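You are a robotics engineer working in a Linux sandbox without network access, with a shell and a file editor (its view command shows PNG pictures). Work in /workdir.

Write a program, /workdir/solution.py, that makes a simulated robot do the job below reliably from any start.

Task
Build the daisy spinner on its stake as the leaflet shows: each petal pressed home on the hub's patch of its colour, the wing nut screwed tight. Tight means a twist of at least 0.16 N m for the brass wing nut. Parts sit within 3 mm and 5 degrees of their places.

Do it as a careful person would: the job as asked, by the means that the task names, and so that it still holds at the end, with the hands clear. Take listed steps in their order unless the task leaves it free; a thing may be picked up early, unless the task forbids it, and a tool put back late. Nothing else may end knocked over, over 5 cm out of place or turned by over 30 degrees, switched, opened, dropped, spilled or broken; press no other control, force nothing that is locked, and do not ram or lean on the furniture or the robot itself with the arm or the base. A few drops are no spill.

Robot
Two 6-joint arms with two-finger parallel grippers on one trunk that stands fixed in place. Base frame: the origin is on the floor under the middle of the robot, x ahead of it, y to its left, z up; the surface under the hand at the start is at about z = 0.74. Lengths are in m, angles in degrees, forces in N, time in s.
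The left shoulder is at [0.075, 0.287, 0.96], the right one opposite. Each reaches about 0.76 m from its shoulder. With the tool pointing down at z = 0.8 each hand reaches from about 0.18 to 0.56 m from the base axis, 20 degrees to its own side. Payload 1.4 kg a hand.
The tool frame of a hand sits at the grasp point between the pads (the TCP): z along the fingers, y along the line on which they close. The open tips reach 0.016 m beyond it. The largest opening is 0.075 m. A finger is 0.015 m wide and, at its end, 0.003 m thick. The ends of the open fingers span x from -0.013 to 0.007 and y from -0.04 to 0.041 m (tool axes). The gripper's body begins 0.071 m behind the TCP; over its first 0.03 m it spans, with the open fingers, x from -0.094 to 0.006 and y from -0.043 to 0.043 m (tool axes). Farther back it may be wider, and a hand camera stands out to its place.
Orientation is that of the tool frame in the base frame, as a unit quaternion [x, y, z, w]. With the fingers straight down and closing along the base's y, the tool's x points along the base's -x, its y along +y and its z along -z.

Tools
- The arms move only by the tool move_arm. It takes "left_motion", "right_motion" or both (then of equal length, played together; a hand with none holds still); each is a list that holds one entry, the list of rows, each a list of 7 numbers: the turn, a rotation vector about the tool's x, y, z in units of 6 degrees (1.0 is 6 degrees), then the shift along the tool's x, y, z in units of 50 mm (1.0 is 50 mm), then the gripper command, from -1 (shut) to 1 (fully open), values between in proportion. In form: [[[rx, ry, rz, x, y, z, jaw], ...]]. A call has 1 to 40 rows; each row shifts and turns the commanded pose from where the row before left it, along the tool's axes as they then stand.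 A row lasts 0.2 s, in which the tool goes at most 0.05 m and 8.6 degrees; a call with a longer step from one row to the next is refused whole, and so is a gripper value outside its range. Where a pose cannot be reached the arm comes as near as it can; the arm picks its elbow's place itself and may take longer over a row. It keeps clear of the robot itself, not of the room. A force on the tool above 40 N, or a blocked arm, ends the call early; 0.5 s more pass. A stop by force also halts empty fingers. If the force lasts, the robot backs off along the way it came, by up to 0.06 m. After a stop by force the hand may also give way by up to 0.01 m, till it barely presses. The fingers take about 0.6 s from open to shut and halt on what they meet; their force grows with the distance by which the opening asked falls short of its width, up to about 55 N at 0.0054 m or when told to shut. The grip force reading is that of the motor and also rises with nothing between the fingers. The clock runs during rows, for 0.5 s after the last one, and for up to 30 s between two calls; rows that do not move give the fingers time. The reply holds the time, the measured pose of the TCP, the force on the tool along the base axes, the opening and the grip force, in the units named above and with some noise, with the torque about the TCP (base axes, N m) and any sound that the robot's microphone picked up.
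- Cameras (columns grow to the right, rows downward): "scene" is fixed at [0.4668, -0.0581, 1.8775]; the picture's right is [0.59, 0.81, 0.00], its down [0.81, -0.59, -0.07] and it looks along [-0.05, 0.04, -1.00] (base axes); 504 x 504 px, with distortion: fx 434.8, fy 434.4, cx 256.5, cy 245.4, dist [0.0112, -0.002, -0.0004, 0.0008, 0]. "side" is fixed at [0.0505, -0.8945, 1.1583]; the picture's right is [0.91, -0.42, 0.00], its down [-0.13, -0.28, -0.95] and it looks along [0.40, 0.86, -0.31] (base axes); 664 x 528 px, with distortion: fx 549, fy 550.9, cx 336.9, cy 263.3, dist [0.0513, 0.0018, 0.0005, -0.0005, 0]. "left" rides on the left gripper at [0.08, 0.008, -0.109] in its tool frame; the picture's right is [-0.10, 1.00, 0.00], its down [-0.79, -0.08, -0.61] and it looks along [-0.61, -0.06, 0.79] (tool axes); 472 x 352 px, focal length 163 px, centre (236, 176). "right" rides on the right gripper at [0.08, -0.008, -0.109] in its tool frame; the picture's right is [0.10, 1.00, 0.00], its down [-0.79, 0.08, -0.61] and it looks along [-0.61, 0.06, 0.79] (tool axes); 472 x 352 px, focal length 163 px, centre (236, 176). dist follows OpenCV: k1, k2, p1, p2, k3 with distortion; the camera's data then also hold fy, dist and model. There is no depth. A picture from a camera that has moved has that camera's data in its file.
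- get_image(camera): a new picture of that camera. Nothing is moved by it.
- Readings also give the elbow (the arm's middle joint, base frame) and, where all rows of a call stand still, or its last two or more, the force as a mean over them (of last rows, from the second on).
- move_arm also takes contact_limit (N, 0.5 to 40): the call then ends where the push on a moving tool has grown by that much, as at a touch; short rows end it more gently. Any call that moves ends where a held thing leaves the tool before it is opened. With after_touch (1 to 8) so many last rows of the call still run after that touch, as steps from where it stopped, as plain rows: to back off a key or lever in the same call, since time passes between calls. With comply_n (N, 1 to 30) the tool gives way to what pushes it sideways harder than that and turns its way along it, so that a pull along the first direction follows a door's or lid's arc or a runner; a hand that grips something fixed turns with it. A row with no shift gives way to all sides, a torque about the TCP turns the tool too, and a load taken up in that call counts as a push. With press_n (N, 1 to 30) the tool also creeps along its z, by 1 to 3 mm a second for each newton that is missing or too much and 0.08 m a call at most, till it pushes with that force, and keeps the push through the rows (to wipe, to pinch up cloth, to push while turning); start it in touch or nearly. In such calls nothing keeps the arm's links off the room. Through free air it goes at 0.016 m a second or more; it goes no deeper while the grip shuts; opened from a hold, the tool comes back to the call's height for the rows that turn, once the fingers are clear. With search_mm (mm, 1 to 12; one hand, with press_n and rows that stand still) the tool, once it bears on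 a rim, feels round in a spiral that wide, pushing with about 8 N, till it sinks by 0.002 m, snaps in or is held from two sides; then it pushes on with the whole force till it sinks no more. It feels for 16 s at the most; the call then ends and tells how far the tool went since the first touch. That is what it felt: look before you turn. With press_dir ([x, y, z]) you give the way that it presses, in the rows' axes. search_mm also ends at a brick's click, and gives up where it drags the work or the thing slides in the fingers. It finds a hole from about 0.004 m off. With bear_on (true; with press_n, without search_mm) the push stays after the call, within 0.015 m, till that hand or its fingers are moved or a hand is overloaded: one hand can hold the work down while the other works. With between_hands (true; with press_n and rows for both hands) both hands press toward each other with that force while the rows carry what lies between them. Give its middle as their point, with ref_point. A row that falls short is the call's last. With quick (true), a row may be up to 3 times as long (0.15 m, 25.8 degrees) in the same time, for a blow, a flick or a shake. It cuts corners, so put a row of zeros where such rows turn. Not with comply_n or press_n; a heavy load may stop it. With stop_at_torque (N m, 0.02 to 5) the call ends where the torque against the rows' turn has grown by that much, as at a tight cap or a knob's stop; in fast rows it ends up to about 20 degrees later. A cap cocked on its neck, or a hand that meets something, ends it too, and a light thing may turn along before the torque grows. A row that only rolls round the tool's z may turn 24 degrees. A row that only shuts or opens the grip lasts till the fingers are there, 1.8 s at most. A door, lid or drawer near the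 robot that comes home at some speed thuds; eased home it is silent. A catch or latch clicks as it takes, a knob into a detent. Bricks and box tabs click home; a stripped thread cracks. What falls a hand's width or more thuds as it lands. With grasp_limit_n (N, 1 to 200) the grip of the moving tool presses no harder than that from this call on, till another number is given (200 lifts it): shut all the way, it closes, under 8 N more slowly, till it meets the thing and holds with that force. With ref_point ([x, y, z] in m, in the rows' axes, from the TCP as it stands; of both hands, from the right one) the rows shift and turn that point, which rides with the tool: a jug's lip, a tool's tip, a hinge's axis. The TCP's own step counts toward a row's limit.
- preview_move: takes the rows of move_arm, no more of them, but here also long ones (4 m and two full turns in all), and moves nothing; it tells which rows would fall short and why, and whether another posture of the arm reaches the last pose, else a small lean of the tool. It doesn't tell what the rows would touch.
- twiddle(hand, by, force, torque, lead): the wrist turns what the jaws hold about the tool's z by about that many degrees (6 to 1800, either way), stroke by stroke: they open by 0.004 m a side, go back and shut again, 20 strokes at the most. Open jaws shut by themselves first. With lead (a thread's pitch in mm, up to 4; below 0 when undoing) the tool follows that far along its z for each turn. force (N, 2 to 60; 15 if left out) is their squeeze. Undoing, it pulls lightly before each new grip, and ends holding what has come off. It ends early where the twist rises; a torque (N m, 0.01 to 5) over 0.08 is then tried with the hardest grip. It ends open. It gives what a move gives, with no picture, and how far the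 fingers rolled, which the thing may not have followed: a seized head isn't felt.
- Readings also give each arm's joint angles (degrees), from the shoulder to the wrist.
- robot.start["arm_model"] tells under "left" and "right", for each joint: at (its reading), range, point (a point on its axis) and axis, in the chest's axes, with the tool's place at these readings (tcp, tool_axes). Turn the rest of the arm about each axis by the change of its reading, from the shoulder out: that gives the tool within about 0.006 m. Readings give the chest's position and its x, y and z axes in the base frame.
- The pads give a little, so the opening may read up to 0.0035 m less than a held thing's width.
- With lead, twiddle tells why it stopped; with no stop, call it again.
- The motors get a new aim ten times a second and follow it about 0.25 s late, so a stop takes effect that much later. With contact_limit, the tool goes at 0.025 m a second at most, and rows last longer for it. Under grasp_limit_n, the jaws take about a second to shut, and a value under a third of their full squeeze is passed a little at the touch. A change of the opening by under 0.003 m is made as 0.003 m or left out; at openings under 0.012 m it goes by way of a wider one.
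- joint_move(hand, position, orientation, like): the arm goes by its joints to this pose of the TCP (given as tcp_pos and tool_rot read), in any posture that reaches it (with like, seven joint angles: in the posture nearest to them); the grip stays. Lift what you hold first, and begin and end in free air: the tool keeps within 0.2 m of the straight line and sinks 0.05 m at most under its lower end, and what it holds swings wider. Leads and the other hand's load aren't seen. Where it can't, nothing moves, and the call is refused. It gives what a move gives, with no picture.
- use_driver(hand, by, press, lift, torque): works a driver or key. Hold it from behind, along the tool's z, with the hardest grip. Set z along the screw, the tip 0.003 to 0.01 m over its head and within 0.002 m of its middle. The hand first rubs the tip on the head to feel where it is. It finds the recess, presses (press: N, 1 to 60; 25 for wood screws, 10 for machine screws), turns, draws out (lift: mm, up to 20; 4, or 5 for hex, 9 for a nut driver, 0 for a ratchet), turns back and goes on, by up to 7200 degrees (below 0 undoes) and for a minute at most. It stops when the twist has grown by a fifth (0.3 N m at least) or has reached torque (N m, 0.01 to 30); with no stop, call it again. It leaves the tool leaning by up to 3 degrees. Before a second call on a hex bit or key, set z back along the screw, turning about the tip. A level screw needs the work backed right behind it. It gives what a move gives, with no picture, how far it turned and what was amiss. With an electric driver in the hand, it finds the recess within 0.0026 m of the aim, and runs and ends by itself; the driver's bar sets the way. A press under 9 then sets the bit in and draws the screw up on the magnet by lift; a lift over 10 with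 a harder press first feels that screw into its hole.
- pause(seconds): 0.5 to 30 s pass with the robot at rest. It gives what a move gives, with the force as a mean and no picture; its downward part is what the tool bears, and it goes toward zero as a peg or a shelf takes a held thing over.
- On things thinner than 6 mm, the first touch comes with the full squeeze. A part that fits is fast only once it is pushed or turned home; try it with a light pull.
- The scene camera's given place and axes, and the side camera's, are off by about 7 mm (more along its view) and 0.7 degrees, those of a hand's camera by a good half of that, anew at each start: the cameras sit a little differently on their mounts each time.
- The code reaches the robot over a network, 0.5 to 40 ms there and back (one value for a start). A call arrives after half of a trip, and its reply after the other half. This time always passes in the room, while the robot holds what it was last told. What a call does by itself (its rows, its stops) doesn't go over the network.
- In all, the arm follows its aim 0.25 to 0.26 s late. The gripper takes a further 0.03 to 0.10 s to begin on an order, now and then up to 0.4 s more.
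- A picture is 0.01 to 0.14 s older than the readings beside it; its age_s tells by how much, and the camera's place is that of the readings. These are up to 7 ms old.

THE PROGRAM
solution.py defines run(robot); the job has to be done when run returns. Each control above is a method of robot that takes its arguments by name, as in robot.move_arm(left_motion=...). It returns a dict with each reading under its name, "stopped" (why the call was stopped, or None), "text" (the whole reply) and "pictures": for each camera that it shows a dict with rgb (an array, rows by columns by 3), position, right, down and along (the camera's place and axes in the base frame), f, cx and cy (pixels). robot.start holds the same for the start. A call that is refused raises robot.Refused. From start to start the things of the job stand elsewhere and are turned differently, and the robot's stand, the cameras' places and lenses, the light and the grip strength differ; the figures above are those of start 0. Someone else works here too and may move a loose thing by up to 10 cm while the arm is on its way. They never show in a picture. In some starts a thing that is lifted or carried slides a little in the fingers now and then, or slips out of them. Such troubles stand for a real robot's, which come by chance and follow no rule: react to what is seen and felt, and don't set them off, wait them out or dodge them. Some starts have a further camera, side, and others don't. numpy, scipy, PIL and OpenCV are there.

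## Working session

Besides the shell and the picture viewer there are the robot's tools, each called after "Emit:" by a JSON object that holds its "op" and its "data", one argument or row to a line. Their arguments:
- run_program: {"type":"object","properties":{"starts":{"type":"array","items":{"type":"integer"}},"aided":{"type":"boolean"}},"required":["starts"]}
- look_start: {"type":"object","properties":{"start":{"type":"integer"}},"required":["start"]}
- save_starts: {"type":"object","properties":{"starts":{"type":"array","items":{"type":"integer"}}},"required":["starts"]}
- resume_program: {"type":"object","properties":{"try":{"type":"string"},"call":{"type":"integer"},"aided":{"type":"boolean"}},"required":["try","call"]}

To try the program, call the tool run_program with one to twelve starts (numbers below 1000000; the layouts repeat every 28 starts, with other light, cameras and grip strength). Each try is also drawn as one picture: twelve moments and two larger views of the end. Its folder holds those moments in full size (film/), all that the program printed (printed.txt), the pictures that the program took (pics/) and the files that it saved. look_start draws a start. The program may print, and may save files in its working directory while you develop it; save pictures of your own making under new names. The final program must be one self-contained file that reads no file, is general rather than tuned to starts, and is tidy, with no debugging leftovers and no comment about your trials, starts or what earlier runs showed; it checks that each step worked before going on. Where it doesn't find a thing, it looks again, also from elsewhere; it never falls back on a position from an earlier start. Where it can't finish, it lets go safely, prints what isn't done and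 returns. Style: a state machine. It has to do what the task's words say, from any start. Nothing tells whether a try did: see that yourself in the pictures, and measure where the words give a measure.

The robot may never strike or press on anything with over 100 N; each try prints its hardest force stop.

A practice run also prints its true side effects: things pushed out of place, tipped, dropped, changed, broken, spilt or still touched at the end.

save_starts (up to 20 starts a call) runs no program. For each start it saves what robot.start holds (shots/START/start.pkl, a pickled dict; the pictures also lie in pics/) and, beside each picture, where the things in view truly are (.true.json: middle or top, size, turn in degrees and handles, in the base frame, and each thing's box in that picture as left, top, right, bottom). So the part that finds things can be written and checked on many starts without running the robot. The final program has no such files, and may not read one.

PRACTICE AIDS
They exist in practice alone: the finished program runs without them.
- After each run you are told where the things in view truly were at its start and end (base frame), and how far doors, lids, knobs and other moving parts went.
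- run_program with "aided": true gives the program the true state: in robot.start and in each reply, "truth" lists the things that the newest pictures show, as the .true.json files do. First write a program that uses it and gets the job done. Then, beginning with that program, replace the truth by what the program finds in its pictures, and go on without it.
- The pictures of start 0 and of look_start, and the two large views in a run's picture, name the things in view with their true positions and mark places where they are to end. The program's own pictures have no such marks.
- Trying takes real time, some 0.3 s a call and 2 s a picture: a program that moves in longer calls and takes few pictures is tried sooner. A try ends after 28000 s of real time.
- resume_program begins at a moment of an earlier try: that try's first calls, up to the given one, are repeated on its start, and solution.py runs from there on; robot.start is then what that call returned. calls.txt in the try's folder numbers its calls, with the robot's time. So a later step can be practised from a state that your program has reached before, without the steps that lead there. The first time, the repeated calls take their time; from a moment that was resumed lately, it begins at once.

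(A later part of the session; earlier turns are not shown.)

```bash
cd /workdir; cat src/g_plan.py
```

```text
# ------------------------------------------------------------ room to move

CELL, CORNER, CELLS = 0.002, np.array([-0.1, -0.8]), np.array([550, 800])
# For each grade of room, the clearance (mm) of fingers and load to the side and below, and that of the palm.
GRADES = ((0, 0, 4), (2, 0.5, 8), (4, 1, 14), (14, 16, 22))
TIGHT, FAIR, AMPLE, PASSING = range(4)
HOVER = 0.05
# Costs, by which plans are compared: of setting a part down to take it anew, and of working at the very end of the reach.
REGRIP, LAST_RESORT = 6.0, 30.0
# The hand camera's place in the tool's frame, and the way in which it has a clear view.
EYE, SIGHT = np.array([0.08, 0, -0.109]), np.array([-0.25, 0, 0.968])
CELL_PLACES = CORNER + CELL * (np.moveaxis(np.indices(CELLS), 0, 2) + 0.5)


def cells_of(points):
    return tuple(np.moveaxis(np.clip(((points[..., :2] - CORNER) / CELL).astype(int), 0, CELLS - 1), -1, 0))


def top_view(shape, T):
    """The height of a shape's top over the cells of the map (0 beside it), and the cells that this tile takes."""
    def span(corners):
        cells = (apply(T, corners)[:, :2] - CORNER) / CELL
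        return np.clip([cells.min(0) - 1, cells.max(0) + 2], 0, CELLS).astype(int)

    first, last = span(shape.hull)
    tile = np.zeros(last - first, np.float32)
    for planes, corners in zip(shape.pieces, shape.corners):
        (i0, j0), (i1, j1) = span(corners)
        normals = planes[:, :3] @ T[:3, :3].T
        heights = planes[:, 3] + normals @ T[:3, 3] + 0.7 * MM - CELL_PLACES[i0:i1, j0:j1] @ normals[:, :2].T
        heights /= normals[:, 2] + 1e-9
        up = normals[:, 2] + 1e-9 > 0
        top, bottom = heights[..., up].min(2), heights[..., ~up].max(2)
        part = tile[i0 - first[0]:i1 - first[0], j0 - first[1]:j1 - first[1]]
        np.maximum(part, np.where(top >= bottom, top, 0), out=part)
    return tile, np.s_[first[0]:last[0], first[1]:last[1]]


@functools.lru_cache(64)
def tile_of(name, place):
    return top_view(SHAPES[name], np.frombuffer(place).reshape(4, 4))


@functools.lru_cache(None)
def cloud_of(name):
    return SHAPES[name].cloud(5)


@functools.lru_cache(None)
def hand_clouds(*openings):
    """Points on the fingers, which move between these openings (mm), and on the palm."""
    stretches = [(opening, np.s_[:2], 3.5) for opening in set(openings)]
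    stretches += [(opening, np.s_[1:4], 7) for opening in set(openings)] + [(max(openings), np.s_[3:], 11)]
    fingers = [Shape().loft(*finger_sections(side, opening * MM)[levels]).done().cloud(spacing)
               for opening, levels, spacing in stretches for side in (-1, 1)]
    return np.vstack(fingers), palm_shape(max(openings) * MM).cloud(16)


class Relief:
    """The heights of the table and the things on it, each also widened by some margins."""

    def __init__(self, places, fence=None, floor=TABLE):
        heights = np.full(CELLS, floor, np.float32)
        if fence is not None:
            heights[fence] += 0.025
        for name, T in places.items():
            tile, cells = tile_of(name, T.tobytes())
            np.maximum(heights[cells], tile, out=heights[cells])
        self.widened = {0: heights}
        for step in range(1, 12):
            heights = cv2.dilate(heights, cv2.getStructuringElement(cv2.MORPH_CROSS if step % 2 == 0 else cv2.MORPH_RECT, (3, 3)))
            if any(2 * step in (grade[0], grade[2]) for grade in GRADES):
                self.widened[2 * step] = heights

    def dips(self, points):
        """How deep each point lies under the relief."""
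        return self.widened[0][cells_of(points)] - points[:, 2]

    def depths(self, poses, points, margins):
        """How deep the points dip into the relief at each pose, for each (side, below) margin in mm."""
        depths = np.empty((len(poses), len(margins)))
        for first in range(0, len(poses), 200):
            T = poses[first:first + 200].astype(np.float32)
            x, y, z = np.moveaxis(T[:, :3, :3] @ points.T.astype(np.float32) + T[:, :3, 3:], 1, 0)
            i, j = (np.clip(((v - np.float32(CORNER[k])) / np.float32(CELL)).astype(np.int32), 0, CELLS[k] - 1)
                    for k, v in enumerate((x, y)))
            cells = i * np.int32(CELLS[1]) + j
            for k, (side, below) in enumerate(margins):
                depths[first:first + 200, k] = (self.widened[side].ravel()[cells] - z).max(1) + below * MM
        return depths

    def lack(self, poses, openings, grades, load=None):
        """How much room the hand lacks at each pose for each grade; below 0 it has that room."""
        fingers, palm = hand_clouds(*(round(opening / MM) for opening in openings))
        fingers = fingers if load is None else np.vstack([fingers, load])
        return np.maximum(self.depths(poses, fingers, [GRADES[g][:2] for g in grades]),
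                          self.depths(poses, palm, [GRADES[g][2:] * 2 for g in grades]))


ROBOT_ALONE = Relief({'robot': np.eye(4)}, floor=0.0)


def covers(upper, lower, places):
    """Whether one thing lies or hangs over another."""
    (a, a_cells), (b, b_cells) = (tile_of(name, places[name].tobytes()) for name in (upper, lower))
    shared = [(max(p.start, q.start), min(p.stop, q.stop)) for p, q in zip(a_cells, b_cells)]
    if any(start >= stop for start, stop in shared):
        return False
    a, b = (tile[tuple(slice(start - c.start, stop - c.start) for (start, stop), c in zip(shared, cells))]
            for tile, cells in ((a, a_cells), (b, b_cells)))
    both = (a > 0) & (b > 0)
    return bool(both.sum() > 12 and np.mean(a[both] - b[both]) > 0)


def strain(arm, poses):
    """What it costs to reach poses and to hover over them: nothing with room in all joints, endless out of reach."""
    q = arm.solve(poses)
    least = np.minimum(arm.room(q), arm.room(arm.solve(shift(z=HOVER) @ poses)) + 2 * DEG) / DEG
    motor_height = poses[:, 2, 3] - poses[:, 2, :3] @ WRIST_TO_TCP + WRIST_MOTOR * np.cos(q[:, 1:4].sum(1)) - TABLE
    return np.where((least > 0.5) & (motor_height > 0.04), 4 * np.exp((3 - least) / 3.5) + LAST_RESORT * (least < 3), np.inf)


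def effort(arm, relief, poses, openings):
    """What it costs to bring the hand to each of these poses from above."""
    costs = strain(arm, poses)
    near = np.isfinite(costs)
    short = relief.lack(poses[near], openings, (TIGHT, FAIR, AMPLE)) > 0
    costs[near] += np.where(short[:, 0], np.inf, 3.0 * short[:, 1] + short[:, 2])
    # The robot keeps the hand off its own body by the readings, not by where the hand truly is.
    near = np.isfinite(costs) & (poses[:, 0, 3] + np.minimum(0, poses[:, 0, :3] @ EYE) < 0.25)
    as_read = np.array([forward(arm.side, q) for q in arm.solve(poses[near])]).reshape(-1, 4, 4)
    costs[near] += np.where(ROBOT_ALONE.lack(as_read, openings, (FAIR,))[:, 0] > 0, np.inf, 0)
    return costs


def raised(side, q, up, back):
    """The joints with the tool higher and nearer to the turret, and the wrist bent as before."""
    q = q.copy()
    goal = forward(side, q)[:3, 3] + (-back * math.cos(q[0]), -back * math.sin(q[0]), up)
    for _ in range(4):
        T = forward(side, q)
        J = T[:3, :3] @ jacobian(side, q)[3:, 1:3]
        q[1:3] += np.linalg.solve(J.T @ J + 1e-4 * np.eye(2), J.T @ (goal - T[:3, 3]))
        q[1:3] = np.clip(q[1:3], LOW[1:3] + 3 * DEG, HIGH[1:3] - 3 * DEG)
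    return q


def ways(arm, relief, goal, load=None):
    """Ways from where the arm stands to a posture that touch nothing, the shortest and roomiest first."""
    start, found = arm.joints, []
    lifts = ((0, 0), (0.03, 0), (0.07, 0.01), (0.12, 0.04), (0.06, -0.05), (0.18, 0))
    for first, second in [(a, b) for a in lifts for b in lifts if a == b or (0, 0) in (a, b)]:
        stops = [start, raised(arm.side, start, *first), raised(arm.side, goal, *second), goal]
        way = [q for a, b in zip(stops, stops[1:]) if abs(a - b).max() > 1e-3 for q in arm.arc(b, a)] or [goal]
        steps = np.array([start] + way)
        samples = np.vstack([steps[:-1] + s * np.diff(steps, axis=0) for s in (0.25, 0.5, 0.75, 1)])
        lack = relief.lack(np.array([arm.true_pose(q, 0) for q in samples]), (arm.width, arm.opening), (TIGHT, PASSING), load)
        ends = relief.lack(np.array([arm.pose, arm.true_pose(goal, 0)]), (arm.width, arm.opening), (TIGHT, PASSING), load)
        if lack[:, 0].max() <= max(0, ends[0, 0]):
            found.append((len(way) + 60 * np.maximum(lack[:, 1], 0).sum() + 1500 * max(0, lack[:, 1].max() - max(0, *ends[:, 1])), way))
            if lack[:, 1].max() <= 0 and first == second:
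                break
    return [way for _, way in sorted(found, key=lambda option: option[0])]


# ------------------------------------------------------- grips and regrips

def tool_pose(yaw, pitch, tips=(0, 0, 0)):
    """The tool's pose with its fingertips at a point. With no yaw and a positive pitch they lean ahead, along x."""
    return pose(rot(Z * yaw) @ rot(-Y * pitch) @ np.diag([-1.0, 1, -1]), tips) @ shift(-0.7 * MM, 0, -TIP)


def outward(arm, point):
    """The heading from the arm's turret to a point."""
    return heading(point - TURRET * (1, SIDES[arm.side], 1))


def leaning(arm, point, lean, yaw, pitch=0, roll=0):
    """The tool's axes, turned by some degrees from upright and then leant so that the fingers point away from the turret."""
    return (rot(Z * outward(arm, point)) @ rot(-Y * lean * DEG) @ rot(Z * yaw * DEG) @ rot(X * roll * DEG)
            @ tool_pose(0, pitch * DEG)[:3, :3])


@dataclass
class Grip:
    """A way to hold a part: the tool's pose in the part's frame, and the opening (m) before and after shutting."""
    pose: np.ndarray
    opening: float
    width: float
    force: float
    cost: float
    finishing: bool = False

    @property
    def release(self):
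        return min(self.opening - 0.001, self.width + 0.0085)


# How a petal rests on the table, the right way up and overturned.
PETAL_RESTS = {False: turn(X, -13 * DEG), True: turn(Y, 2.5 * DEG) @ turn(X, 159 * DEG)}


def overturned(name, T):
    return bool(name in PATCHES and (T @ BLADE)[2, 2] < 0)


@functools.lru_cache(None)
def grips_for(name, over=False):
    if over:
        return [replace(grip, pose=OVER @ grip.pose, finishing=grip.pose[0, 2] > 0.55 and grip.pose[0, 3] < 0.01)
                for grip in grips_for(name)]
    grips = []

    def add(T, opening, width, *rest):
        fingers, palm = (SHAPES[name].distance(apply(T, cloud)).min() for cloud in hand_clouds(opening))
        if fingers > 1 * MM and palm > 5 * MM:
            grips.append(Grip(T, opening * MM, width * MM, *rest))

    def tool(yaw, pitch, *tips):
        return tool_pose(yaw * DEG, pitch * DEG, np.array(tips) * MM)

    if name == 'nut':
        for yaw in (90, 270):
            for pitch in range(-130, 131, 10):
                lean = min(abs(abs(pitch) - 90), 45) * DEG
                add(tool(yaw, pitch, 0, 0, 17) @ shift(z=(7 - 5.3 * math.sin(lean)) / math.cos(lean) * MM), 58, 45.2, 20, 0.5)
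        for yaw in (0, 180):
            for pitch in (-27, -15, 0, 12, 24, 36):
                add(tool(yaw, pitch, 0, 0, 4 + abs(pitch) / 24), 31, 16.5, 30, (pitch / 25) ** 2, pitch > -20)
                for side in (0, 180):
                    behind = 5 * math.tan((22 - pitch) * DEG) * math.cos(yaw * DEG)
                    add(turn(Z, side * DEG) @ turn(X, -90 * DEG) @ tool(yaw, pitch, -behind, -9, -4.5), 38, 15, 20, 4 + (pitch / 25) ** 2)
    elif name in PATCHES:
        for yaw in (0, 180):
            for pitch in (-25, -12, 0, 12, 24, 36, 44, 50):
                for x, opening, cost in ((1, 28, 0), (1, 22, 1.5), (13, 28, 0.3), (24, 28, 0.5), (24, 22, 2), (11, 42, 1)):
                    add(tool(yaw, pitch, x, 0, 5 + abs(pitch) / 46), opening, 13.3, 200, cost + (pitch / 35) ** 2, x == 1 and -20 < pitch < 40)
    else:
        for yaw in range(0, 360, 30):
            for pitch in (-25, -15, 0, 14, 28, 40, 48):
                if name == 'hub':
                    add(tool(yaw, pitch, 0, 0, 16 + abs(pitch) / 40), 31, 23, 30, (pitch / 30) ** 2 + (0.5 if yaw % 60 else 0), -20 < pitch < 45)
                else:
                    for opening, cost in ((70, 0), (64, 1.5)):
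                        add(tool(yaw, pitch, 0, 0, 4 + abs(pitch) / 40), opening, 53.5, 30, cost + (pitch / 35) ** 2, -20 < pitch < 45)
    return grips


@functools.lru_cache(None)
def edge_grips(name):
    """Grips on the edges of a lying petal's blade, which draw it over the table but are too unsure to lift it."""
    level, grips = inv(set_down(name, PETAL_RESTS[False])) @ shift(z=TABLE), []
    for skew in (0, -15, 15):
        for pitch, roll in ((0, 8), (24, 8), (36, 8), (44, 8), (50, 8), (53, 14)):
            for x, cost in ((74, 0), (82, 2), (89, 8)):
                T = shift(x * MM, 1.6 * MM) @ turn(X, roll * DEG) @ tool_pose((180 + skew) * DEG, pitch * DEG)
                T = shift(z=1 * MM - apply(T, hand_clouds(58)[0])[:, 2].min()) @ T
                grips.append(Grip(level @ T, 0.058, 0.045, 7, 4 + cost + abs(skew) / 8 + (pitch / 35) ** 2))
    return grips


def kind_of(name):
    return 'petal' if name in PATCHES else name


def set_down(name, T):
    """A pose raised or lowered till the thing stands on the table."""
    return shift(z=TABLE - apply(T, SHAPES[name].hull)[:, 2].min()) @ T


def at_rest(name, T):
    """The pose of a thing that lies on the bare table about as it does at T."""
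    R, pivot = rot(Z * heading(T[:3, 0])), SHAPES[name].middle
    if name == 'nut' and T[2, 2] < 0.7:
        R = frame(T[:3, 2] * (1, 1, 0), T[:3, 0])[:3, :3]
    elif name in PATCHES:
        R, pivot = R @ PETAL_RESTS[overturned(name, T)][:3, :3], PETAL_TIP if T[2, 0] < -0.6 else pivot
    return set_down(name, pose(R, apply(T, pivot) - R @ pivot))


@functools.lru_cache(None)
def rests_for(name, over=False):
    """How a part can rest on the table, about the origin, and from which poses it settles into that (with a cost)."""
    def resting(*options):
        poses = [(set_down(name, T @ shift(-SHAPES[name].middle[0])), cost) for T, cost in options]
        return poses[0][0], poses

    if name == 'nut':
        return [resting(*((turn(X, angle * DEG), (angle / 16) ** 2) for angle in (0, 10, -10, 19, -19, 27, -27))),
                resting((turn(X, 90 * DEG), 1))]
    if name in PATCHES:
        return [resting((PETAL_RESTS[over], 0), (turn(X, over * math.pi), 0.3))]
    return [resting((np.eye(4), 0))]


def free_frames(name, rest, relief):
    """The places and turns on the table at which a resting part has room, each with a cost if that room is scant."""
    frames = np.array([pose(rot(Z * yaw * DEG), (x, y, 0)) for x, y in free_spots(relief) for yaw in range(0, 360, 30)]).reshape(-1, 4, 4)
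    crowded = relief.depths(shift(z=0.002) @ frames @ rest, cloud_of(name), ((8, 0), (14, 0))) > 0
    return zip(frames[~crowded[:, 0]], crowded[~crowded[:, 0], 1])


def topplings(name, relief):
    """Poses in which a petal stands aslant on its tip so that it tips over the right way up, each with a cost."""
< truncated lines 305-318 >
...t in stances(name, T @ OVER, relief, skews)]
    roll, options = math.atan2(T[2, 1], T[2, 2]) / DEG, []
    for skew in skews:
        swept = np.array([about(apply(T, BAR), rot(Z * part * skew * DEG)) @ T for part in (0, 0.33, 0.67, 1)])
        depths = relief.depths(swept, cloud_of(name), ((0, 0),))[:, 0]
        if depths.max() > max(0, depths[0]) + 2 * MM:
            continue
        most = 14 if skew else 21
        for to in sorted({np.clip(roll, -most, most), -most, -7, 0, 11, most}, key=lambda to: abs(to - roll)):
            rise = max(0.0, 0.0137 * abs(math.sin(to * DEG)) - 0.004)
            options.append((shift(z=rise) @ swept[-1] @ about(BAR, rot(X * (to - roll) * DEG)),
                            min(abs(to - roll), 40) / 13 + (to / 16) ** 2 + abs(skew) / 10, abs(to - roll) < 25 and not skew))
    return options


def repeats(arm, poses, failed):
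    """What it costs to try poses of the tool that are like some that failed."""
    apart = [np.linalg.norm((poses - tool)[..., :3, :] * (1, 1, 1, 15), axis=(-2, -1)) for who, tool in failed if who is arm]
    return sum((8 * np.exp(-distance / 0.4) for distance in apart), np.zeros(poses.shape[:-2]))


PUSHES = np.arange(0, 0.095, 0.01)
SHIFTS = np.array([[shift(*length * direction) for length in PUSHES] for direction in ring(1, 0)])
# How the shut fingers may stand as they push: their lean ahead and aside, and their spin (degrees).
SLANTS = [(ahead, aside, spin) for ahead in (-25, -12, 0, 15, 30, 42, 52, 58) for aside in (0, -22, 22) for spin in (0, -45, 45, -90, 90)]
ROUGH_TILTS = np.radians([(0, 0, 0), (-45, 0, 0), (-25, 0, 0), (-13, 0, 0), (25, 0, 0), (48, 0, 0), (0, 15, 0), (0, -15, 0)])


def shoves(name, T):
    """The points at which a part may be pushed, the directions, and how each of them moves it step by step.

    A petal that is pushed at its bar swings about the place where its blade rests, and the other way round.
    """
    if name in PATCHES:
        aside = unit(np.cross(Z, T[:3, 0]))
        options = [(apply(T, (x, 0, 0.006)), sense * aside,
                    [about(apply(T, pivot * X), rot(Z * sense * length / (x - pivot))) for length in PUSHES])
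                   for x, pivot in ((0, 0.075), (0.014, 0.08), (0.026, 0.085), (0.075, 0), (0.088, 0)) for sense in (1, -1)]
    else:
        options = [(apply(T, 0.009 * Z), direction, moves) for direction, moves in zip(ring(1, 0), SHIFTS)]
    return [np.array(column) for column in zip(*options)]


class Route:
    """The cheapest way to bring a part to one of its goals, if need be by setting it down to take it anew.

    The goals are the poses in which it is built in or, for an overturned petal, those from which it is tipped over.
    """

    def __init__(self, name, over, arms, places, off_table=None, goals=(), goal_places=None, failed=()):
        self.name, self.over, self.arms, self.grips, self.failed = name, over, arms, grips_for(name, over), failed
        self.places, self.off_table, self.rests = places, off_table, None
        self.relief, self.spot_relief = Relief(places), Relief({**places, 'rotor': places['stake']}, off_table)
        self.goals = topplings(name, self.spot_relief) if over else goals
        self.goal_relief = self.spot_relief if over or not goals else Relief(goal_places)

    def efforts(self, arm, relief, poses, grips, letting_go=False):
        """The cost of each grip on the part at each pose."""
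        costs = np.empty((len(poses), len(grips)))
        for opening, width in {(grip.opening, grip.width) for grip in grips}:
            k = [i for i, grip in enumerate(grips) if (grip.opening, grip.width) == (opening, width)]
            tools = np.asarray(poses)[:, None] @ np.array([grips[i].pose for i in k])
            openings = (grips[k[0]].release, width) if letting_go else (opening, width + 0.004)
            costs[:, k] = effort(arm, relief, tools.reshape(-1, 4, 4), openings).reshape(len(poses), -1)
            costs[:, k] += repeats(arm, tools, self.failed)
        return costs

    def finishing(self, arm, grips):
        """The cost of ending the route with each grip, at each goal."""
        costs, able = np.full((len(self.goals), len(grips)), np.inf), [k for k, grip in enumerate(grips) if grip.finishing]
        costs[:, able] = self.efforts(arm, self.goal_relief, [T for T, _ in self.goals], [grips[k] for k in able], letting_go=True)
        return costs + np.array([[cost] for _, cost in self.goals])

    def find_rests(self):
        """Finds the free places to set the part down, and the cost of going on from each."""
        if self.rests is not None:
            return
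        rests, drops = [], []
        for rest, options in rests_for(self.name, self.over):
            for place, scant in free_frames(self.name, rest, self.spot_relief):
                drops += [(place @ T, cost + scant, len(rests)) for T, cost in options]
                rests.append(place @ rest)
        if not rests:
            raise Setback(f'there is no free place to set down the {self.name}')
        self.rests = np.array(rests)
        self.drops, self.drop_costs, self.drop_rests = (np.array(column) for column in zip(*drops))
        self.puts = {arm: self.efforts(arm, self.spot_relief, self.drops, self.grips) + self.drop_costs[:, None] for arm in self.arms}
        first = np.unique(self.drop_rests, return_index=True)[1]
        takes = {arm: self.puts[arm][first] + [grip.cost for grip in self.grips] for arm in self.arms}
        ends = {arm: self.finishing(arm, self.grips).min(0) for arm in self.arms}
        self.values = np.full(len(rests), np.inf)
        for _ in range(3):
            onward = {arm: np.minimum(ends[arm], self.relaying(arm)) for arm in self.arms}
            self.values = np.min([(takes[arm] + onward[arm]).min(1) for arm in self.arms], axis=0)
        self.values = np.minimum(self.values, 10 * REGRIP)

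    def relaying(self, arm):
        """The cost of going on with each grip by way of setting the part down."""
        return REGRIP + (self.puts[arm] + self.values[self.drop_rests, None]).min(0)

    def takes(self, T, options):
        """The cost of taking a part that lies at T, for each arm, each of its stances and each grip."""
        poses = np.array([stance for stance, _, _ in options])
        costs = np.array([self.efforts(arm, self.relief, poses, self.grips) for arm in self.arms])
        costs += np.array([[cost] for _, cost, _ in options]) + [grip.cost for grip in self.grips]
        if self.name in PATCHES:
            own = Relief({self.name: T})
            for k, grip in enumerate(self.grips):
                fingers = hand_clouds(round(grip.opening / MM))[0]
                costs[:, own.depths(poses @ grip.pose, fingers, ((0, 0),))[:, 0] > 0, k] = np.inf
        return costs

    def can_take(self, T):
        return bool(self.takes(T, stances(self.name, T, self.relief)).min(initial=np.inf) < LAST_RESORT)

    def best_take(self, T, aside):
        """The cost of the whole route, and the arm, grip and stance with which to take the part."""
        best = (np.inf, None, None, None)
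        for skews in [(0,), (20, -20, 38, -38)][:1 + (self.name in PATCHES)]:
            options = stances(self.name, T, self.relief, skews)
            if best[0] < 2.5 * REGRIP or not options:
                break
            takes = self.takes(T, options)
            onward = np.array([self.finishing(arm, self.grips).min(0) for arm in self.arms])[:, None]
            onward = onward + [[0 if sure and not aside else np.inf] for _, _, sure in options]
            if np.isfinite(takes).any() and (takes + onward).min() > takes.min() + REGRIP:
                self.find_rests()
                onward = np.minimum(onward, [[self.relaying(arm)] for arm in self.arms])
            costs = takes + onward
            arm, stance, grip = np.unravel_index(costs.argmin(), costs.shape)
            if costs.min() < best[0]:
                best = (float(costs.min()), self.arms[arm], self.grips[grip], options[stance][0])
        return best

    def pushers(self, arm, T, points, directions, moves):
        """The poses of the shut fingers for each shove, each slant of the hand and each step, and the slants' costs."""
        fingers = hand_clouds(0)[0]
        tools = np.array([pose(leaning(arm, points[0], ahead, 0, 0, aside)) @ turn(Z, spin * DEG) @ shift(z=-TIP) for ahead, aside, spin in SLANTS])
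        tools[:, 2, 3] += [TABLE + 0.002 - apply(tool, fingers)[:, 2].min() for tool in tools]
        backs = np.array([[shift(*(point - back * direction)[:2]) for back in np.arange(0.075, 0, -0.003)]
                          for point, direction in zip(points, directions)])
        poses = backs[:, None] @ tools[:, None]
        touching = Relief({self.name: T}).depths(poses.reshape(-1, 4, 4), fingers[fingers[:, 2] > -0.04], ((4, 0),)) > 0
        last = np.maximum(touching.reshape(poses.shape[:3]).argmax(2) - 1, 0)
        poses = np.take_along_axis(poses, last[..., None, None, None], 2).repeat(len(PUSHES), 2)
        poses[..., :3, 3] += (np.einsum('ksij,kj->ksi', moves[..., :3, :3], points) + moves[..., :3, 3] - points[:, None])[:, None]
        # Fingers that slant over the part tend to ride up on it.
        riding = 8 * np.maximum(0, -directions @ tools[:, :3, 2].T) ** 2
        return poses, np.where(last > 0, riding + [(ahead / 45) ** 2 + abs(aside) / 40 + abs(spin) / 180 for ahead, aside, spin in SLANTS], np.inf)

    def awkwardness(self, poses):
        """How far some poses of the part lie out of the band in which the arms work well."""
        farness = np.min([arm.distance(poses[..., :3, 3]) for arm in self.arms], 0)
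        return np.maximum(0, farness - 0.55) + np.maximum(0, 0.27 - poses[..., 0, 3])

    def gripping(self, poses, grips):
        """The least cost of one of some grips, with either arm, on the part at each pose."""
        return np.min([(self.efforts(arm, self.relief, poses, grips) + [grip.cost for grip in grips]).min(1) for arm in self.arms], 0)

    def outcomes(self, T, moves, drags=()):
        """The cost of going on after each step of some ways to slide the part: by taking it, or else by sliding it further."""
        dips = Relief(self.places, self.off_table).depths((moves @ T).reshape(-1, 4, 4), cloud_of(self.name), ((0, -2.5), (8, -2.5)))
        dips = dips.reshape(*moves.shape[:2], 2)
        caught = np.maximum.accumulate(dips[..., 0] > np.maximum(0, dips[0, 0, 0] + 0.0025 - PUSHES / 5), 1)
        values = np.where(caught, np.inf, 25 * PUSHES + 0.4 * np.cumsum(dips[..., 1] > 0, 1))
        values[:, :2] = np.inf
        free = np.isfinite(values)
        if free.any():
            ends = moves[free] @ at_rest(self.name, T)
            further = np.where(self.awkwardness(ends) < self.awkwardness(T) - 0.01, 0, self.gripping(ends, drags) if drags else np.inf)
            values[free] += np.minimum(self.gripping(ends, self.grips), 12 + 100 * self.awkwardness(ends) + further)
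        return values

    def best_slide(self, T):
        """The cost of sliding the part to where it is better to take, the arm, its poses, how the part is moved, and the grip.

        Without a grip, the shut fingers push.
        """
        lies_flat = self.name in PATCHES and not self.over and gap(T, at_rest(self.name, T))[1] < 3 * DEG
        drags, options = edge_grips(self.name) if lies_flat else [], []

        def consider(arm, poses, costs, moves, values, grips):
            openings = (grips[0].opening, grips[0].width) if grips else (0,)
            efforts = effort(arm, self.relief, poses.reshape(-1, 4, 4), openings).reshape(poses.shape[:3])
            costs = (costs + repeats(arm, poses[:, :, 0], self.failed))[..., None] + values[:, None] + np.maximum.accumulate(efforts, 2)
            way, k, step = np.unravel_index(costs.argmin(), costs.shape)
            options.append((float(costs.min()), arm, poses[way, k, :step + 1], moves[way, step], grips[k] if grips else None))

        points, directions, moves = shoves(self.name, T)
        values = self.outcomes(T, moves, drags)
        for arm in self.arms:
            consider(arm, *self.pushers(arm, T, points, directions, moves), moves, values, [])
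            grips = [grip for grip, cost in zip(drags, self.efforts(arm, self.relief, [T], drags)[0]) if np.isfinite(cost)]
            if grips:
                poses = SHIFTS[:, None] @ np.array([T @ grip.pose for grip in grips])[:, None]
                consider(arm, poses, np.array([grip.cost for grip in grips]), SHIFTS, self.outcomes(T, SHIFTS), grips)
        return min(options, key=lambda option: option[0])

    def rough_drops(self):
        """Slanted and raised poses from which the part falls into each rest: the poses, their costs and their rests."""
        middle = SHAPES[self.name].middle
        drops = [(shift(z=lift) @ set_down(self.name, rest @ about(middle, rot(tilt))),
                  3 + np.linalg.norm(tilt) / (15 * DEG) + lift / 0.004, k)
                 for k, rest in enumerate(self.rests) for tilt in ROUGH_TILTS for lift in (0, 0.006)]
        return (np.array(column) for column in zip(*drops))

    def best_put(self, arm, grip, aside):
        """The pose to bring the held part to and, unless it is built in there, the pose that it will come to rest in."""
        def relay(drops, costs, rests):
            costs = costs + self.efforts(arm, self.spot_relief, drops, [grip])[:, 0]
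            k = (costs + self.values[rests]).argmin()
            return REGRIP + costs[k] + self.values[rests[k]], drops[k], self.rests[rests[k]]

        ends = self.finishing(arm, [grip])[:, 0] + (np.inf if aside else 0)
        goal = self.goals[ends.argmin()][0]
        options = [(ends.min(), goal, at_rest(self.name, goal) if self.over else None)]
        if ends.min() > REGRIP:
            self.find_rests()
            options.append(relay(self.drops, self.drop_costs, self.drop_rests))
            if min(option[0] for option in options) > self.values.min() + 3 * REGRIP:
                options.append(relay(*self.rough_drops()))
        cost, drop, rest = min(options, key=lambda option: option[0])
        if not np.isfinite(cost):
            raise Setback(f'the {self.name} cannot be put anywhere with this grip')
        return drop, rest


def free_spots(relief, count=48):
    """Well spread places on the table with the most room around them."""
    x, y = np.moveaxis(CELL_PLACES, 2, 0)
    bare = (relief.widened[0] <= TABLE + 1e-4) & (x > 0.19)
    around = np.minimum(cv2.distanceTransform(bare.astype(np.uint8), cv2.DIST_L2, 5) * CELL, 0.05)
    merit = np.where((around > 0.024) & (x < 0.62) & (abs(y) < 0.52), around - 0.15 * np.hypot(x - 0.36, y), -np.inf)
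    spots = []
    while len(spots) < count and np.isfinite(merit.max()):
        k = np.unravel_index(merit.argmax(), merit.shape)
        spots.append((x[k], y[k]))
        merit[np.hypot(x - x[k], y - y[k]) < 0.04] = -np.inf
    return spots
```

```bash
cd /workdir; sed -n 303,320p src/g_plan.py; cat src/k_hands.py
```

```text
def topplings(name, relief):
    """Poses in which a petal stands aslant on its tip so that it tips over the right way up, each with a cost."""
    rest = rests_for(name)[0][0]
    slants = [(set_down(name, shift(-SHAPES[name].middle[0]) @ about(PETAL_TIP, rot(Y * slant * DEG))), (slant / 45) ** 2)
              for slant in (50, 58, 66, 74)]
    return [(place @ T, cost + scant) for place, scant in free_frames(name, rest, relief) for T, cost in slants]


def stances(name, T, relief, skews=(0,)):
    """The poses into which the shutting fingers can turn a part that lies at T, with a cost and whether that is sure."""
    if name == 'nut' and abs(T[2, 2]) < 0.7:
        return [(frame(T[:3, 2] * (1, 1, 0), np.cross(Z, T[:3, 2]) * np.sign(T[2, 1] + 1e-9), T[:3, 3]), 0.0, True)]
    if name not in PATCHES:
        return [(T, 0.0, True)]
    if overturned(name, T):
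        return [(stance @ OVER, *rest) for stance, *rest in stances(name, T @ OVER, relief, skews)]
    roll, options = math.atan2(T[2, 1], T[2, 2]) / DEG, []
    for skew in skews:
# ------------------------------------------------------ handling the parts

# How far a held part may be from where it is expected: turns about the tool's axes (degrees), then shifts (mm).
HOLDS = {'petal': (2, 4, 2, 2, 0.7, 2), 'hub': (2, 3, 3, 1.5, 0.7, 2), 'centre': (2, 3, 3, 1.5, 0.7, 1.5),
         'nut': (2, 4, 4, 1.5, 0.7, 1.2)}
# Places around an aim that are tried in turn, in mm along and across the hand.
TRIES = np.array([(0, 0), (1, 0), (-1, 0), (0, 1), (0, -1), (1.4, 1.4), (-1.4, -1.4), (1.4, -1.4), (-1.4, 1.4),
                  (2.6, 0), (-2.6, 0), (0, 2.6), (0, -2.6)])


def nudged(tool, before, after):
    """A tool's pose that is moved along with a part, but not tilted."""
    change, tips = after @ inv(before), apply(tool, TIP * Z)
    return shift(*apply(change, tips)) @ turn(Z, rotvec(change[:3, :3])[2]) @ shift(*-tips) @ tool


def beside(tool, along, across):
    """A tool's pose shifted level, by some mm along and across the hand."""
    side = unit(tool[:3, 1] * (1, 1, 0))
    return shift(*(along * np.cross(Z, side) + across * side) * MM) @ tool


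class Hands(Body):
    """What the working hand does with loose parts."""

    def __init__(self, robot, scene):
        super().__init__(robot, scene)
        self.grip, self.square = None, False

    def sight(self, name, T, pictures):
        """Where a part lies that the hand is coming down on."""
        shape, fronts, planned = SHAPES[name], self.scene.fronts(name, T), self.scene.places[name]
        reaches = (4, *FINE)
        if len(pictures) == 1:
            T, reaches = (search(shape, [T], pictures[0], 0.015, fronts) or [(0, T)])[0][1], COARSE[2:] + FINE
        known = leeway(4, 5, 8, 3 if name == 'nut' else 6, shift(*shape.middle) @ pose(planned[:3, :3].T))
        T = fit(shape, T, pictures, known, reaches, fronts, shift(z=0.001) @ planned)[0]
        if self.scene.likeness(name, T, pictures)[0] < SEEN or gap(T, planned)[0] > 0.02:
            raise Setback(f'the {name} is not where it was')
        return T

    def approach(self, name, tool, opening):
        """Brings the hand just over a planned pose on a part. Returns where the part is seen, and the pictures."""
        arm, planned = self.arm, self.scene.places[name]
        arm.opening = opening
        self.go(shift(z=HOVER) @ tool)
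        pictures = [arm.look()]
        T = self.sight(name, planned, pictures)
        arm.move(shift(z=0.02) @ nudged(tool, planned, T), 0.06)
        pictures.append(arm.look())
        return self.sight(name, T, pictures), pictures

    def close_on(self, name, grip):
        self.arm.grip(0, grip.force)
        if not 0.6 * grip.width < self.arm.width < grip.opening - 0.003:
            self.arm.grip(grip.opening)
            raise Setback(f'the fingers missed the {name}')

    def take(self, name, grip, stance):
        arm, planned, tool = self.arm, self.scene.places[name], stance @ grip.pose
        T, pictures = self.approach(name, tool, grip.opening)
        deeper = 0.004 * (name == 'nut' and planned[2, 2] < 0.7) + 0.4 * grip.opening * abs(tool[2, 1])
        for _ in range(3):
            aim = nudged(tool, planned, T)
            arm.move(shift(z=-deeper) @ aim, 0.025, free=False)
            pictures = [pictures[-1], arm.look()]
            T = self.sight(name, T, pictures)
            short = np.linalg.norm(apply(arm.pose, TIP * Z) - apply(aim, TIP * Z))
            if gap(nudged(tool, planned, T), aim)[0] < 0.002 and short < 0.004:
                break
        if short > 0.005:
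            raise Setback(f'the fingers did not get down beside the {name}')
        lay = inv(arm.pose) @ T
        off = (apply(lay @ grip.pose, TIP * Z) - TIP * Z) * (1, 0, 1)
        self.close_on(name, grip)
        self.part, self.grip, self.held = name, grip, shift(*off) @ inv(grip.pose)
        del self.scene.places[name]
        self.rise()
        guesses = [] if self.fits() else [between(self.held, lay, part) for part in (0.5, 1)]
        if guesses and name in PATCHES:
            guesses += [self.held @ about(BAR, rot(X * roll * DEG)) for roll in (-38, 38, -90, 90)]
        self.check_hold(arm.look(), guesses)

    def holding(self):
        return self.part is not None and self.arm.width > 1 * MM

    def fits(self):
        """Whether the fingers stand as far apart as they should in this grip."""
        return abs(self.arm.width - self.grip.width) < (1.2 if self.part in PATCHES else 3) * MM

    def held_at(self):
        return self.arm.pose @ self.held

    def carried(self):
        """The held part as something that hides other things."""
        return [(SHAPES[self.part], self.held_at())]

    def check_hold(self, picture, guesses=()):
        """Measures how the part sits in the fingers, and notes whether that is well enough to build it in."""
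        if not self.holding():
            raise Setback(f'the {self.part} has slipped out of the fingers')
        shape, tool = SHAPES[self.part], self.arm.pose
        spread = np.array(HOLDS[kind_of(self.part)]) * np.repeat([DEG, MM], 3)

        def option(held, sliding, reaches):
            twisting = 1 if self.fits() else sliding
            known = firmness_in(inv(held) @ shift(z=TIP), spread * (twisting, sliding, twisting, sliding, 1, sliding))
            T = fit(shape, tool @ held, [picture], known, reaches)[0]
            return likeness(shape, T, picture)[0] - 0.01 * sliding, inv(tool) @ T

        options = [option(self.held, 1, (4, *FINE))]
        if options[0][0] < WELL_SEEN or guesses:
            slid = [about(TIP * Z, rot(Y * pitch * DEG)) @ self.held for pitch in (0, -15, 15, -35, 35)]
            options += [option(held, 4, COARSE + FINE) for held in (*guesses, *slid)]
        score, held = max(options, key=lambda option: option[0])
        if score > 0.3:
            self.held = held
        self.square = score > 0.3 and self.fits()
        return score

    def check_square(self, picture):
        self.check_hold(picture)
        if not self.square:
            raise Setback(f'the {self.part} does not sit right in the fingers')

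    def let_go(self, place):
        """Opens the fingers just enough, and takes them up and away from the part."""
        self.scene.places[self.part], self.part = place, None
        self.arm.grip(max(self.grip.release, self.arm.width + 0.006))
        self.rise()

    def set_down(self, drop, rest):
        """Sets the held part down, unless it has slid or something has come to lie at that place."""
        arm, held = self.arm, self.held
        self.go(shift(z=HOVER) @ drop @ inv(held))
        picture = arm.look()
        self.check_hold(picture)
        if gap(held, self.held)[1] > 8 * DEG:
            return False
        tool = drop @ inv(self.held)
        fingers = apply(tool, hand_clouds(round(self.grip.release / MM))[0])
        points = np.vstack([apply(rest, cloud_of(self.part)), fingers[fingers[:, 2] < TABLE + 0.025]])
        points = np.unique(np.round(points[:, :2] / 0.004), axis=0) * 0.004
        if not self.scene.bare(np.column_stack([points, np.full(len(points), TABLE + 0.002)]), picture, self.carried()):
            return False
        arm.move(shift(z=0.012) @ tool, 0.06)
        arm.move(shift(z=-0.003) @ tool, 0.02, free=False)
        self.let_go(rest)
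        return True

    def lay_down(self):
        """Lowers what is still held onto whatever lies under it, and lets go."""
        if self.holding():
            arm = self.arm
            arm.move(shift(z=self.relief().dips(apply(arm.pose, self.load())).max()) @ arm.pose, 0.03, free=False)
            self.let_go(self.held_at())

    def slide(self, name, tools, by, grip):
        """Sets the fingertips down on the table beside a part, and pushes it along or draws it with a grip."""
        arm, planned = self.arm, self.scene.places[name]
        T = self.approach(name, tools[0], grip.opening if grip else 0.0)[0]
        tips = apply(tools[0], TIP * Z)
        tools = shift(*apply(T @ inv(planned), tips) - tips) @ np.array([*tools, between(*tools[-2:], 1.5), tools[-1]])
        low = shift(z=-0.007 if grip else -0.005) @ tools
        arm.move(low[0], 0.025, free=False)
        if arm.pose[2, 3] > tools[0][2, 3] + 0.005:
            raise Setback(f'the fingertips did not get down beside the {name}')
        if grip:
            self.close_on(name, grip)
        self.scene.places[name] = at_rest(name, by @ planned)
        arm.follow([q for start, end in zip(low, low[1:]) for q in arm.line(end, 0.03, start)], free=False)
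        if grip:
            arm.grip(grip.opening)
        self.rise()
```

```bash
cd /workdir; cat src/m_job.py
```

```text
# ------------------------------------------------------- the state machine

SWEEP = ((0.27, 0.1), (0.3, 0.33), (0.5, 0.35), (0.62, 0.12))
MOST_STEPS, MOST_SETBACKS, MOST_HANDLINGS, MOST_STROKES = 600, 15, 35, 45


class Job:
    """Each state is a method that does one step, checks it and returns the next state."""

    def __init__(self, robot):
        self.robot, self.scene = robot, Scene()
        self.spinner = Spinner(self.scene)
        self.hands = Builder(robot, self.scene, self.spinner)
        self.part, self.aside, self.over, self.plan = None, False, False, None
        self.failed, self.waiting, self.moved_aside = [], [], []
        self.setbacks, self.handlings, self.strokes = 0, 0, 0
        self.tight, self.just_searched = False, False

    def run(self):
        state = self.wake
        for _ in range(MOST_STEPS):
            state = self.step(state)
            if state is None:
                break
        for state in (self.hands.leave_nut, self.put_away, self.put_away, self.hands.lay_down, self.hands.park):
            self.step(state)
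        self.report()

    def step(self, state):
        try:
            return state()
        except (Setback, self.robot.Refused, ValueError, LookupError, cv2.error) as trouble:
            print(f'{state.__name__}: {trouble}')
            self.setbacks += 1
            return self.recover if self.setbacks <= MOST_SETBACKS else None

    # getting ready

    def wake(self):
        for arm in self.hands.arms:
            arm.find_mount()
            arm.jump(parking_place(arm))
        return self.find_stake

    def find_stake(self):
        self.hands.park()
        picture = self.hands.overview()
        self.scene.find_stand([picture])
        for pictures in self.sweep(lambda: 'stake' in self.scene.places):
            self.scene.find_stand(pictures)
        if 'stake' not in self.scene.places:
            raise Setback('the stake was not found')
        self.scene.find_table(picture)
        self.scene.survey(LOOSE, [picture])
        self.scene.find_table(picture)
        return self.calibrate

    def calibrate(self):
        for arm in self.hands.arms:
            if arm.table_colour is None:
                self.hands.use(arm)
                self.hands.calibrate()
        return self.search if self.missing() or self.setbacks else self.choose

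    def sweep(self, enough):
        """Views of one part of the table after the other with the hands' cameras, till there have been enough."""
        for arm in self.hands.arms:
            for x, y in SWEEP:
                if not enough():
                    self.hands.use(arm)
                    yield self.hands.views(ring(0.05, 0, 6) + (x, y * SIDES[arm.side], TABLE), (0.26, 0.32), 2)

    def missing(self):
        return [name for name in self.spinner.loose if name not in self.scene.places]

    def search(self):
        """Looks for missing things from above, and then with each hand's camera."""
        self.hands.park()
        self.scene.places.pop('something', None)
        picture = self.hands.overview()
        self.scene.survey(self.spinner.loose, [picture])
        self.just_searched = True
        for pictures in self.sweep(lambda: not self.missing()):
            self.scene.survey(self.missing(), pictures)
        self.scene.find_table(picture)
        if self.spinner.due in self.missing():
            raise Setback(f'the {self.spinner.due} was not found')
        return self.choose

    # deciding

    def choose(self):
        due = self.spinner.due
        if due is None:
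            return None if self.tight else self.run_nut
        if due not in self.scene.places:
            return self.search
        if due in PATCHES and abs(self.spinner.turn_needed(due)) > 8 * DEG:
            return self.turn_hub
        self.part, self.aside, self.waiting = due, False, []
        if due == 'hub':
            for name in sorted((name for name in ORDER[1:] if name in self.scene.places), key=self.distance):
                if self.moved_aside.count(name) < 3 and self.under_rotor(name):
                    self.part, self.aside = name, True
                    break
        return self.study

    def middle(self, name):
        return apply(self.scene.places[name], SHAPES[name].middle)

    def distance(self, name):
        """How far a part is from the nearer arm."""
        return min(arm.distance(self.middle(name)) for arm in self.hands.arms)

    def under_rotor(self, name):
        """Whether a part could no longer be picked up once the parts before it are built in."""
        T, places = self.scene.places[name], self.scene.without(*ORDER)
        if np.linalg.norm(self.middle(name) - self.spinner.axle(0)) > 0.28:
            return False
        rotor = {'hub': self.spinner.hub_for(name)} if name == ORDER[1] else {'rotor': places['stake']}
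        if Relief(rotor).depths(T[None], cloud_of(name), ((4, -10),))[0, 0] > 0:
            return True
        return not Route(name, overturned(name, T), self.hands.arms, {**places, **rotor}).can_take(T)

    def route(self, *without):
        fence = self.scene.off_table.copy()
        for name in self.waiting:
            if name in self.scene.places:
                fence |= np.linalg.norm(CELL_PLACES - self.middle(name)[:2], axis=2) < 0.1
        return Route(self.part, self.over, self.hands.arms, self.scene.without(self.part, *without), fence,
                     self.spinner.goals(self.part), self.spinner.outlook(self.part), self.failed)

    def study(self):
        """Looks closely at the chosen part and at what lies around it."""
        name, hands, T = self.part, self.hands, self.scene.places[self.part]
        middle = self.middle(name)
        hands.use(min(hands.arms, key=lambda arm: arm.distance(middle) - 0.07 * (arm is hands.arm)))
        pictures = hands.views(apply(T, cloud_of(name)[::len(cloud_of(name)) // 12]), (0.19, 0.23, 0.28), 2, [name])
        self.scene.update(name, pictures, thorough=True)
        if name not in self.scene.places:
            return self.search
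        if np.linalg.norm(self.middle(name) - middle) > 0.04:
            return self.choose
        near = {other: self.scene.places[other] for other in self.scene.near(name, middle, 0.14) if other in self.spinner.loose}
        self.scene.survey(near, pictures)
        if not self.just_searched and any(other not in self.scene.places for other in near):
            return self.search
        self.scene.places.update({**near, **self.scene.places})
        self.just_searched = False
        return self.decide

    def best_step(self, *without):
        """The cost, the state and the plan of the best way to take or slide the part, were some things not there."""
        T, route = self.scene.places[self.part], self.route(*without)
        cost, *plan = route.best_take(T, self.aside)
        if cost > 3 * REGRIP:
            sliding, arm, tools, by, grip = route.best_slide(T)
            if np.isfinite(sliding):
                sliding += REGRIP + min(route.best_take(at_rest(self.part, by @ T), self.aside)[0], 15 * REGRIP)
                if sliding < cost:
                    return sliding, self.slide, (arm, tools, by, grip)
        return cost, self.take, plan

    def decide(self):
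        """Plans to take or slide the part, or first to clear away another that hinders this."""
        name = self.part
        self.over = overturned(name, self.scene.places[name])
        self.handlings += 1
        if self.handlings > MOST_HANDLINGS:
            print(f'the {self.spinner.due} could not be brought to the spinner')
            return None
        near = [other for other in self.scene.near(name, self.middle(name), 0.14) if other in ORDER and other in self.spinner.loose
                and other not in self.waiting and self.moved_aside.count(other) < 5]
        near.sort(key=lambda other: np.linalg.norm(self.middle(other) - self.middle(name)))
        hindrance = next((other for other in near if covers(other, name, self.scene.places)), None)
        if hindrance is None:
            cost, state, self.plan = self.best_step()
            if cost > 4.5 * REGRIP and near and self.best_step(*near)[0] < cost - 2.5 * REGRIP:
                hindrance = next((other for other in near[:3] if self.best_step(other)[0] < cost - 2.5 * REGRIP), near[0])
            elif np.isfinite(cost):
                return state
            else:
                raise Setback(f'there is no way to get hold of the {name}')
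        self.waiting.append(name)
        self.part, self.aside = hindrance, True
        return self.study

    # moving parts

    def slide(self):
        arm, tools, by, grip = self.plan
        self.failed.append((arm, tools[0]))
        self.hands.use(arm)
        self.hands.slide(self.part, tools, by, grip)
        return self.study

    def take(self):
        arm, grip, stance = self.plan
        self.failed.append((arm, stance @ grip.pose))
        self.hands.use(arm)
        self.scene.ribs[self.part] = SLIGHT if self.over else -SLIGHT
        self.hands.take(self.part, grip, stance)
        self.failed.pop()
        return self.carry

    def carry(self):
        """Goes on to build the held part in, or sets it down where it can be taken better."""
        hands, route = self.hands, self.route()
        grip = replace(hands.grip, pose=inv(hands.held), width=max(hands.grip.width, hands.arm.width))
        try:
            drop, rest = route.best_put(hands.arm, grip, self.aside or not hands.square)
        except Setback:
            grip, hands.held = hands.grip, inv(hands.grip.pose)
            drop, rest = route.best_put(hands.arm, grip, True)
        self.failed.append((hands.arm, drop @ grip.pose))
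        if rest is None:
            self.plan = drop[:3, :3]
            return self.build_petal if self.part in PATCHES else self.build_on_axle
        done = hands.set_down(drop, rest)
        self.failed.pop()
        if not done:
            return self.carry
        if self.over and not overturned(self.part, rest):
            self.scene.ribs[self.part] = -SLIGHT
        self.moved_aside.append(self.part)
        return self.search if 'something' in self.scene.places else self.choose

    # building

    def built(self, seat):
        self.spinner.built.append(self.part)
        self.setbacks, self.handlings, self.failed = 0, 0, []
        print(f'the {self.part} is on')
        self.hands.let_go(seat)

    def build_on_axle(self):
        hands = self.hands
        self.built(hands.start_nut(self.plan) if self.part == 'nut' else hands.thread_on(self.plan))
        if self.part != 'nut':
            self.spinner.track([hands.arm.look()])
        return self.choose

    def turn_hub(self):
        hands, by = self.hands, self.spinner.turn_needed(self.spinner.due)
        hands.use(min(hands.arms, key=lambda arm: hands.pushing_strokes(arm, np.clip(by, -1.7, 1.7))[0] + 2 * (arm is not hands.arm)))
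        hands.arm.opening = 0.0
        hands.look_at_spinner()
        by = self.spinner.turn_needed(self.spinner.due)
        if abs(by) > 8 * DEG:
            hands.turn_hub(np.clip(by, -1.7, 1.7))
        return self.choose

    def build_petal(self):
        hands, snaps = self.hands, self.hands.arm.snaps
        try:
            hands.press_petal(hands.seat_petal(), snaps)
        finally:
            if hands.arm.snaps > snaps:
                self.built(hands.seat())
        if hands.part is not None:
            self.scene.ribs[self.part] = 1.2
            raise Setback(f'the {self.part} petal did not snap home; it may be upside down')
        self.spinner.track([hands.arm.look()])
        return self.choose

    def run_nut(self):
        hands = self.hands
        if hands.nut_pitch is None:
            _, arm, *self.plan = max(((min(high - low, 195 * DEG) - 0.5 * pitch, arm, pitch, low, high) for arm in hands.arms
                                      for pitch, (low, high) in hands.yaw_ranges(arm).items()), key=lambda option: option[0])
            hands.use(arm)
        self.strokes += 1
        if self.strokes > MOST_STROKES:
            print('the nut does not come home')
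            return None
        return self.tighten if hands.run_nut(*self.plan) else self.run_nut

    def tighten(self):
        hands = self.hands
        hands.see_nut()
        options = hands.tightening_grips()
        if options:
            _, arm, pitch, yaw, low = min(options, key=lambda option: option[0])
            if arm is not hands.arm:
                hands.leave_nut()
                hands.use(arm)
            self.tight = hands.tighten_nut(pitch, yaw, low) > TIGHT_TWIST
        hands.leave_nut()
        return self.choose

    # troubles, and the end

    def recover(self):
        """Gets the hand free and goes on from what is known."""
        hands = self.hands
        if 'stake' not in self.scene.places:
            return self.find_stake
        if hands.arm is not None:
            hands.leave_nut()
            if hands.part is not None:
                hands.arm.wait(2.0)
            if not hands.holding():
                hands.part = None
            if hands.part is None and hands.arm.opening == 0 and hands.arm.width > 0.004:
                hands.arm.grip(hands.arm.width + 0.008)
            hands.get_clear()
        if hands.part is not None:
            self.aside = True
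            return self.carry
        if hands.nut_missed >= 3 and 'nut' in self.spinner.built:
            self.spinner.built.remove('nut')
            del self.scene.places['nut']
        return self.calibrate

    def put_away(self):
        """Sets down what is still held at the end."""
        if self.hands.holding():
            self.aside = True
            self.hands.get_clear()
            self.carry()

    def report(self):
        missing = [name for name in ORDER if name not in self.spinner.built]
        if missing:
            print('not done: not built in are', ', '.join(missing))
        elif not self.tight:
            print('not done: the wing nut is not tight')
        else:
            print('the daisy spinner is built')


def run(robot):
    Job(robot).run()
```

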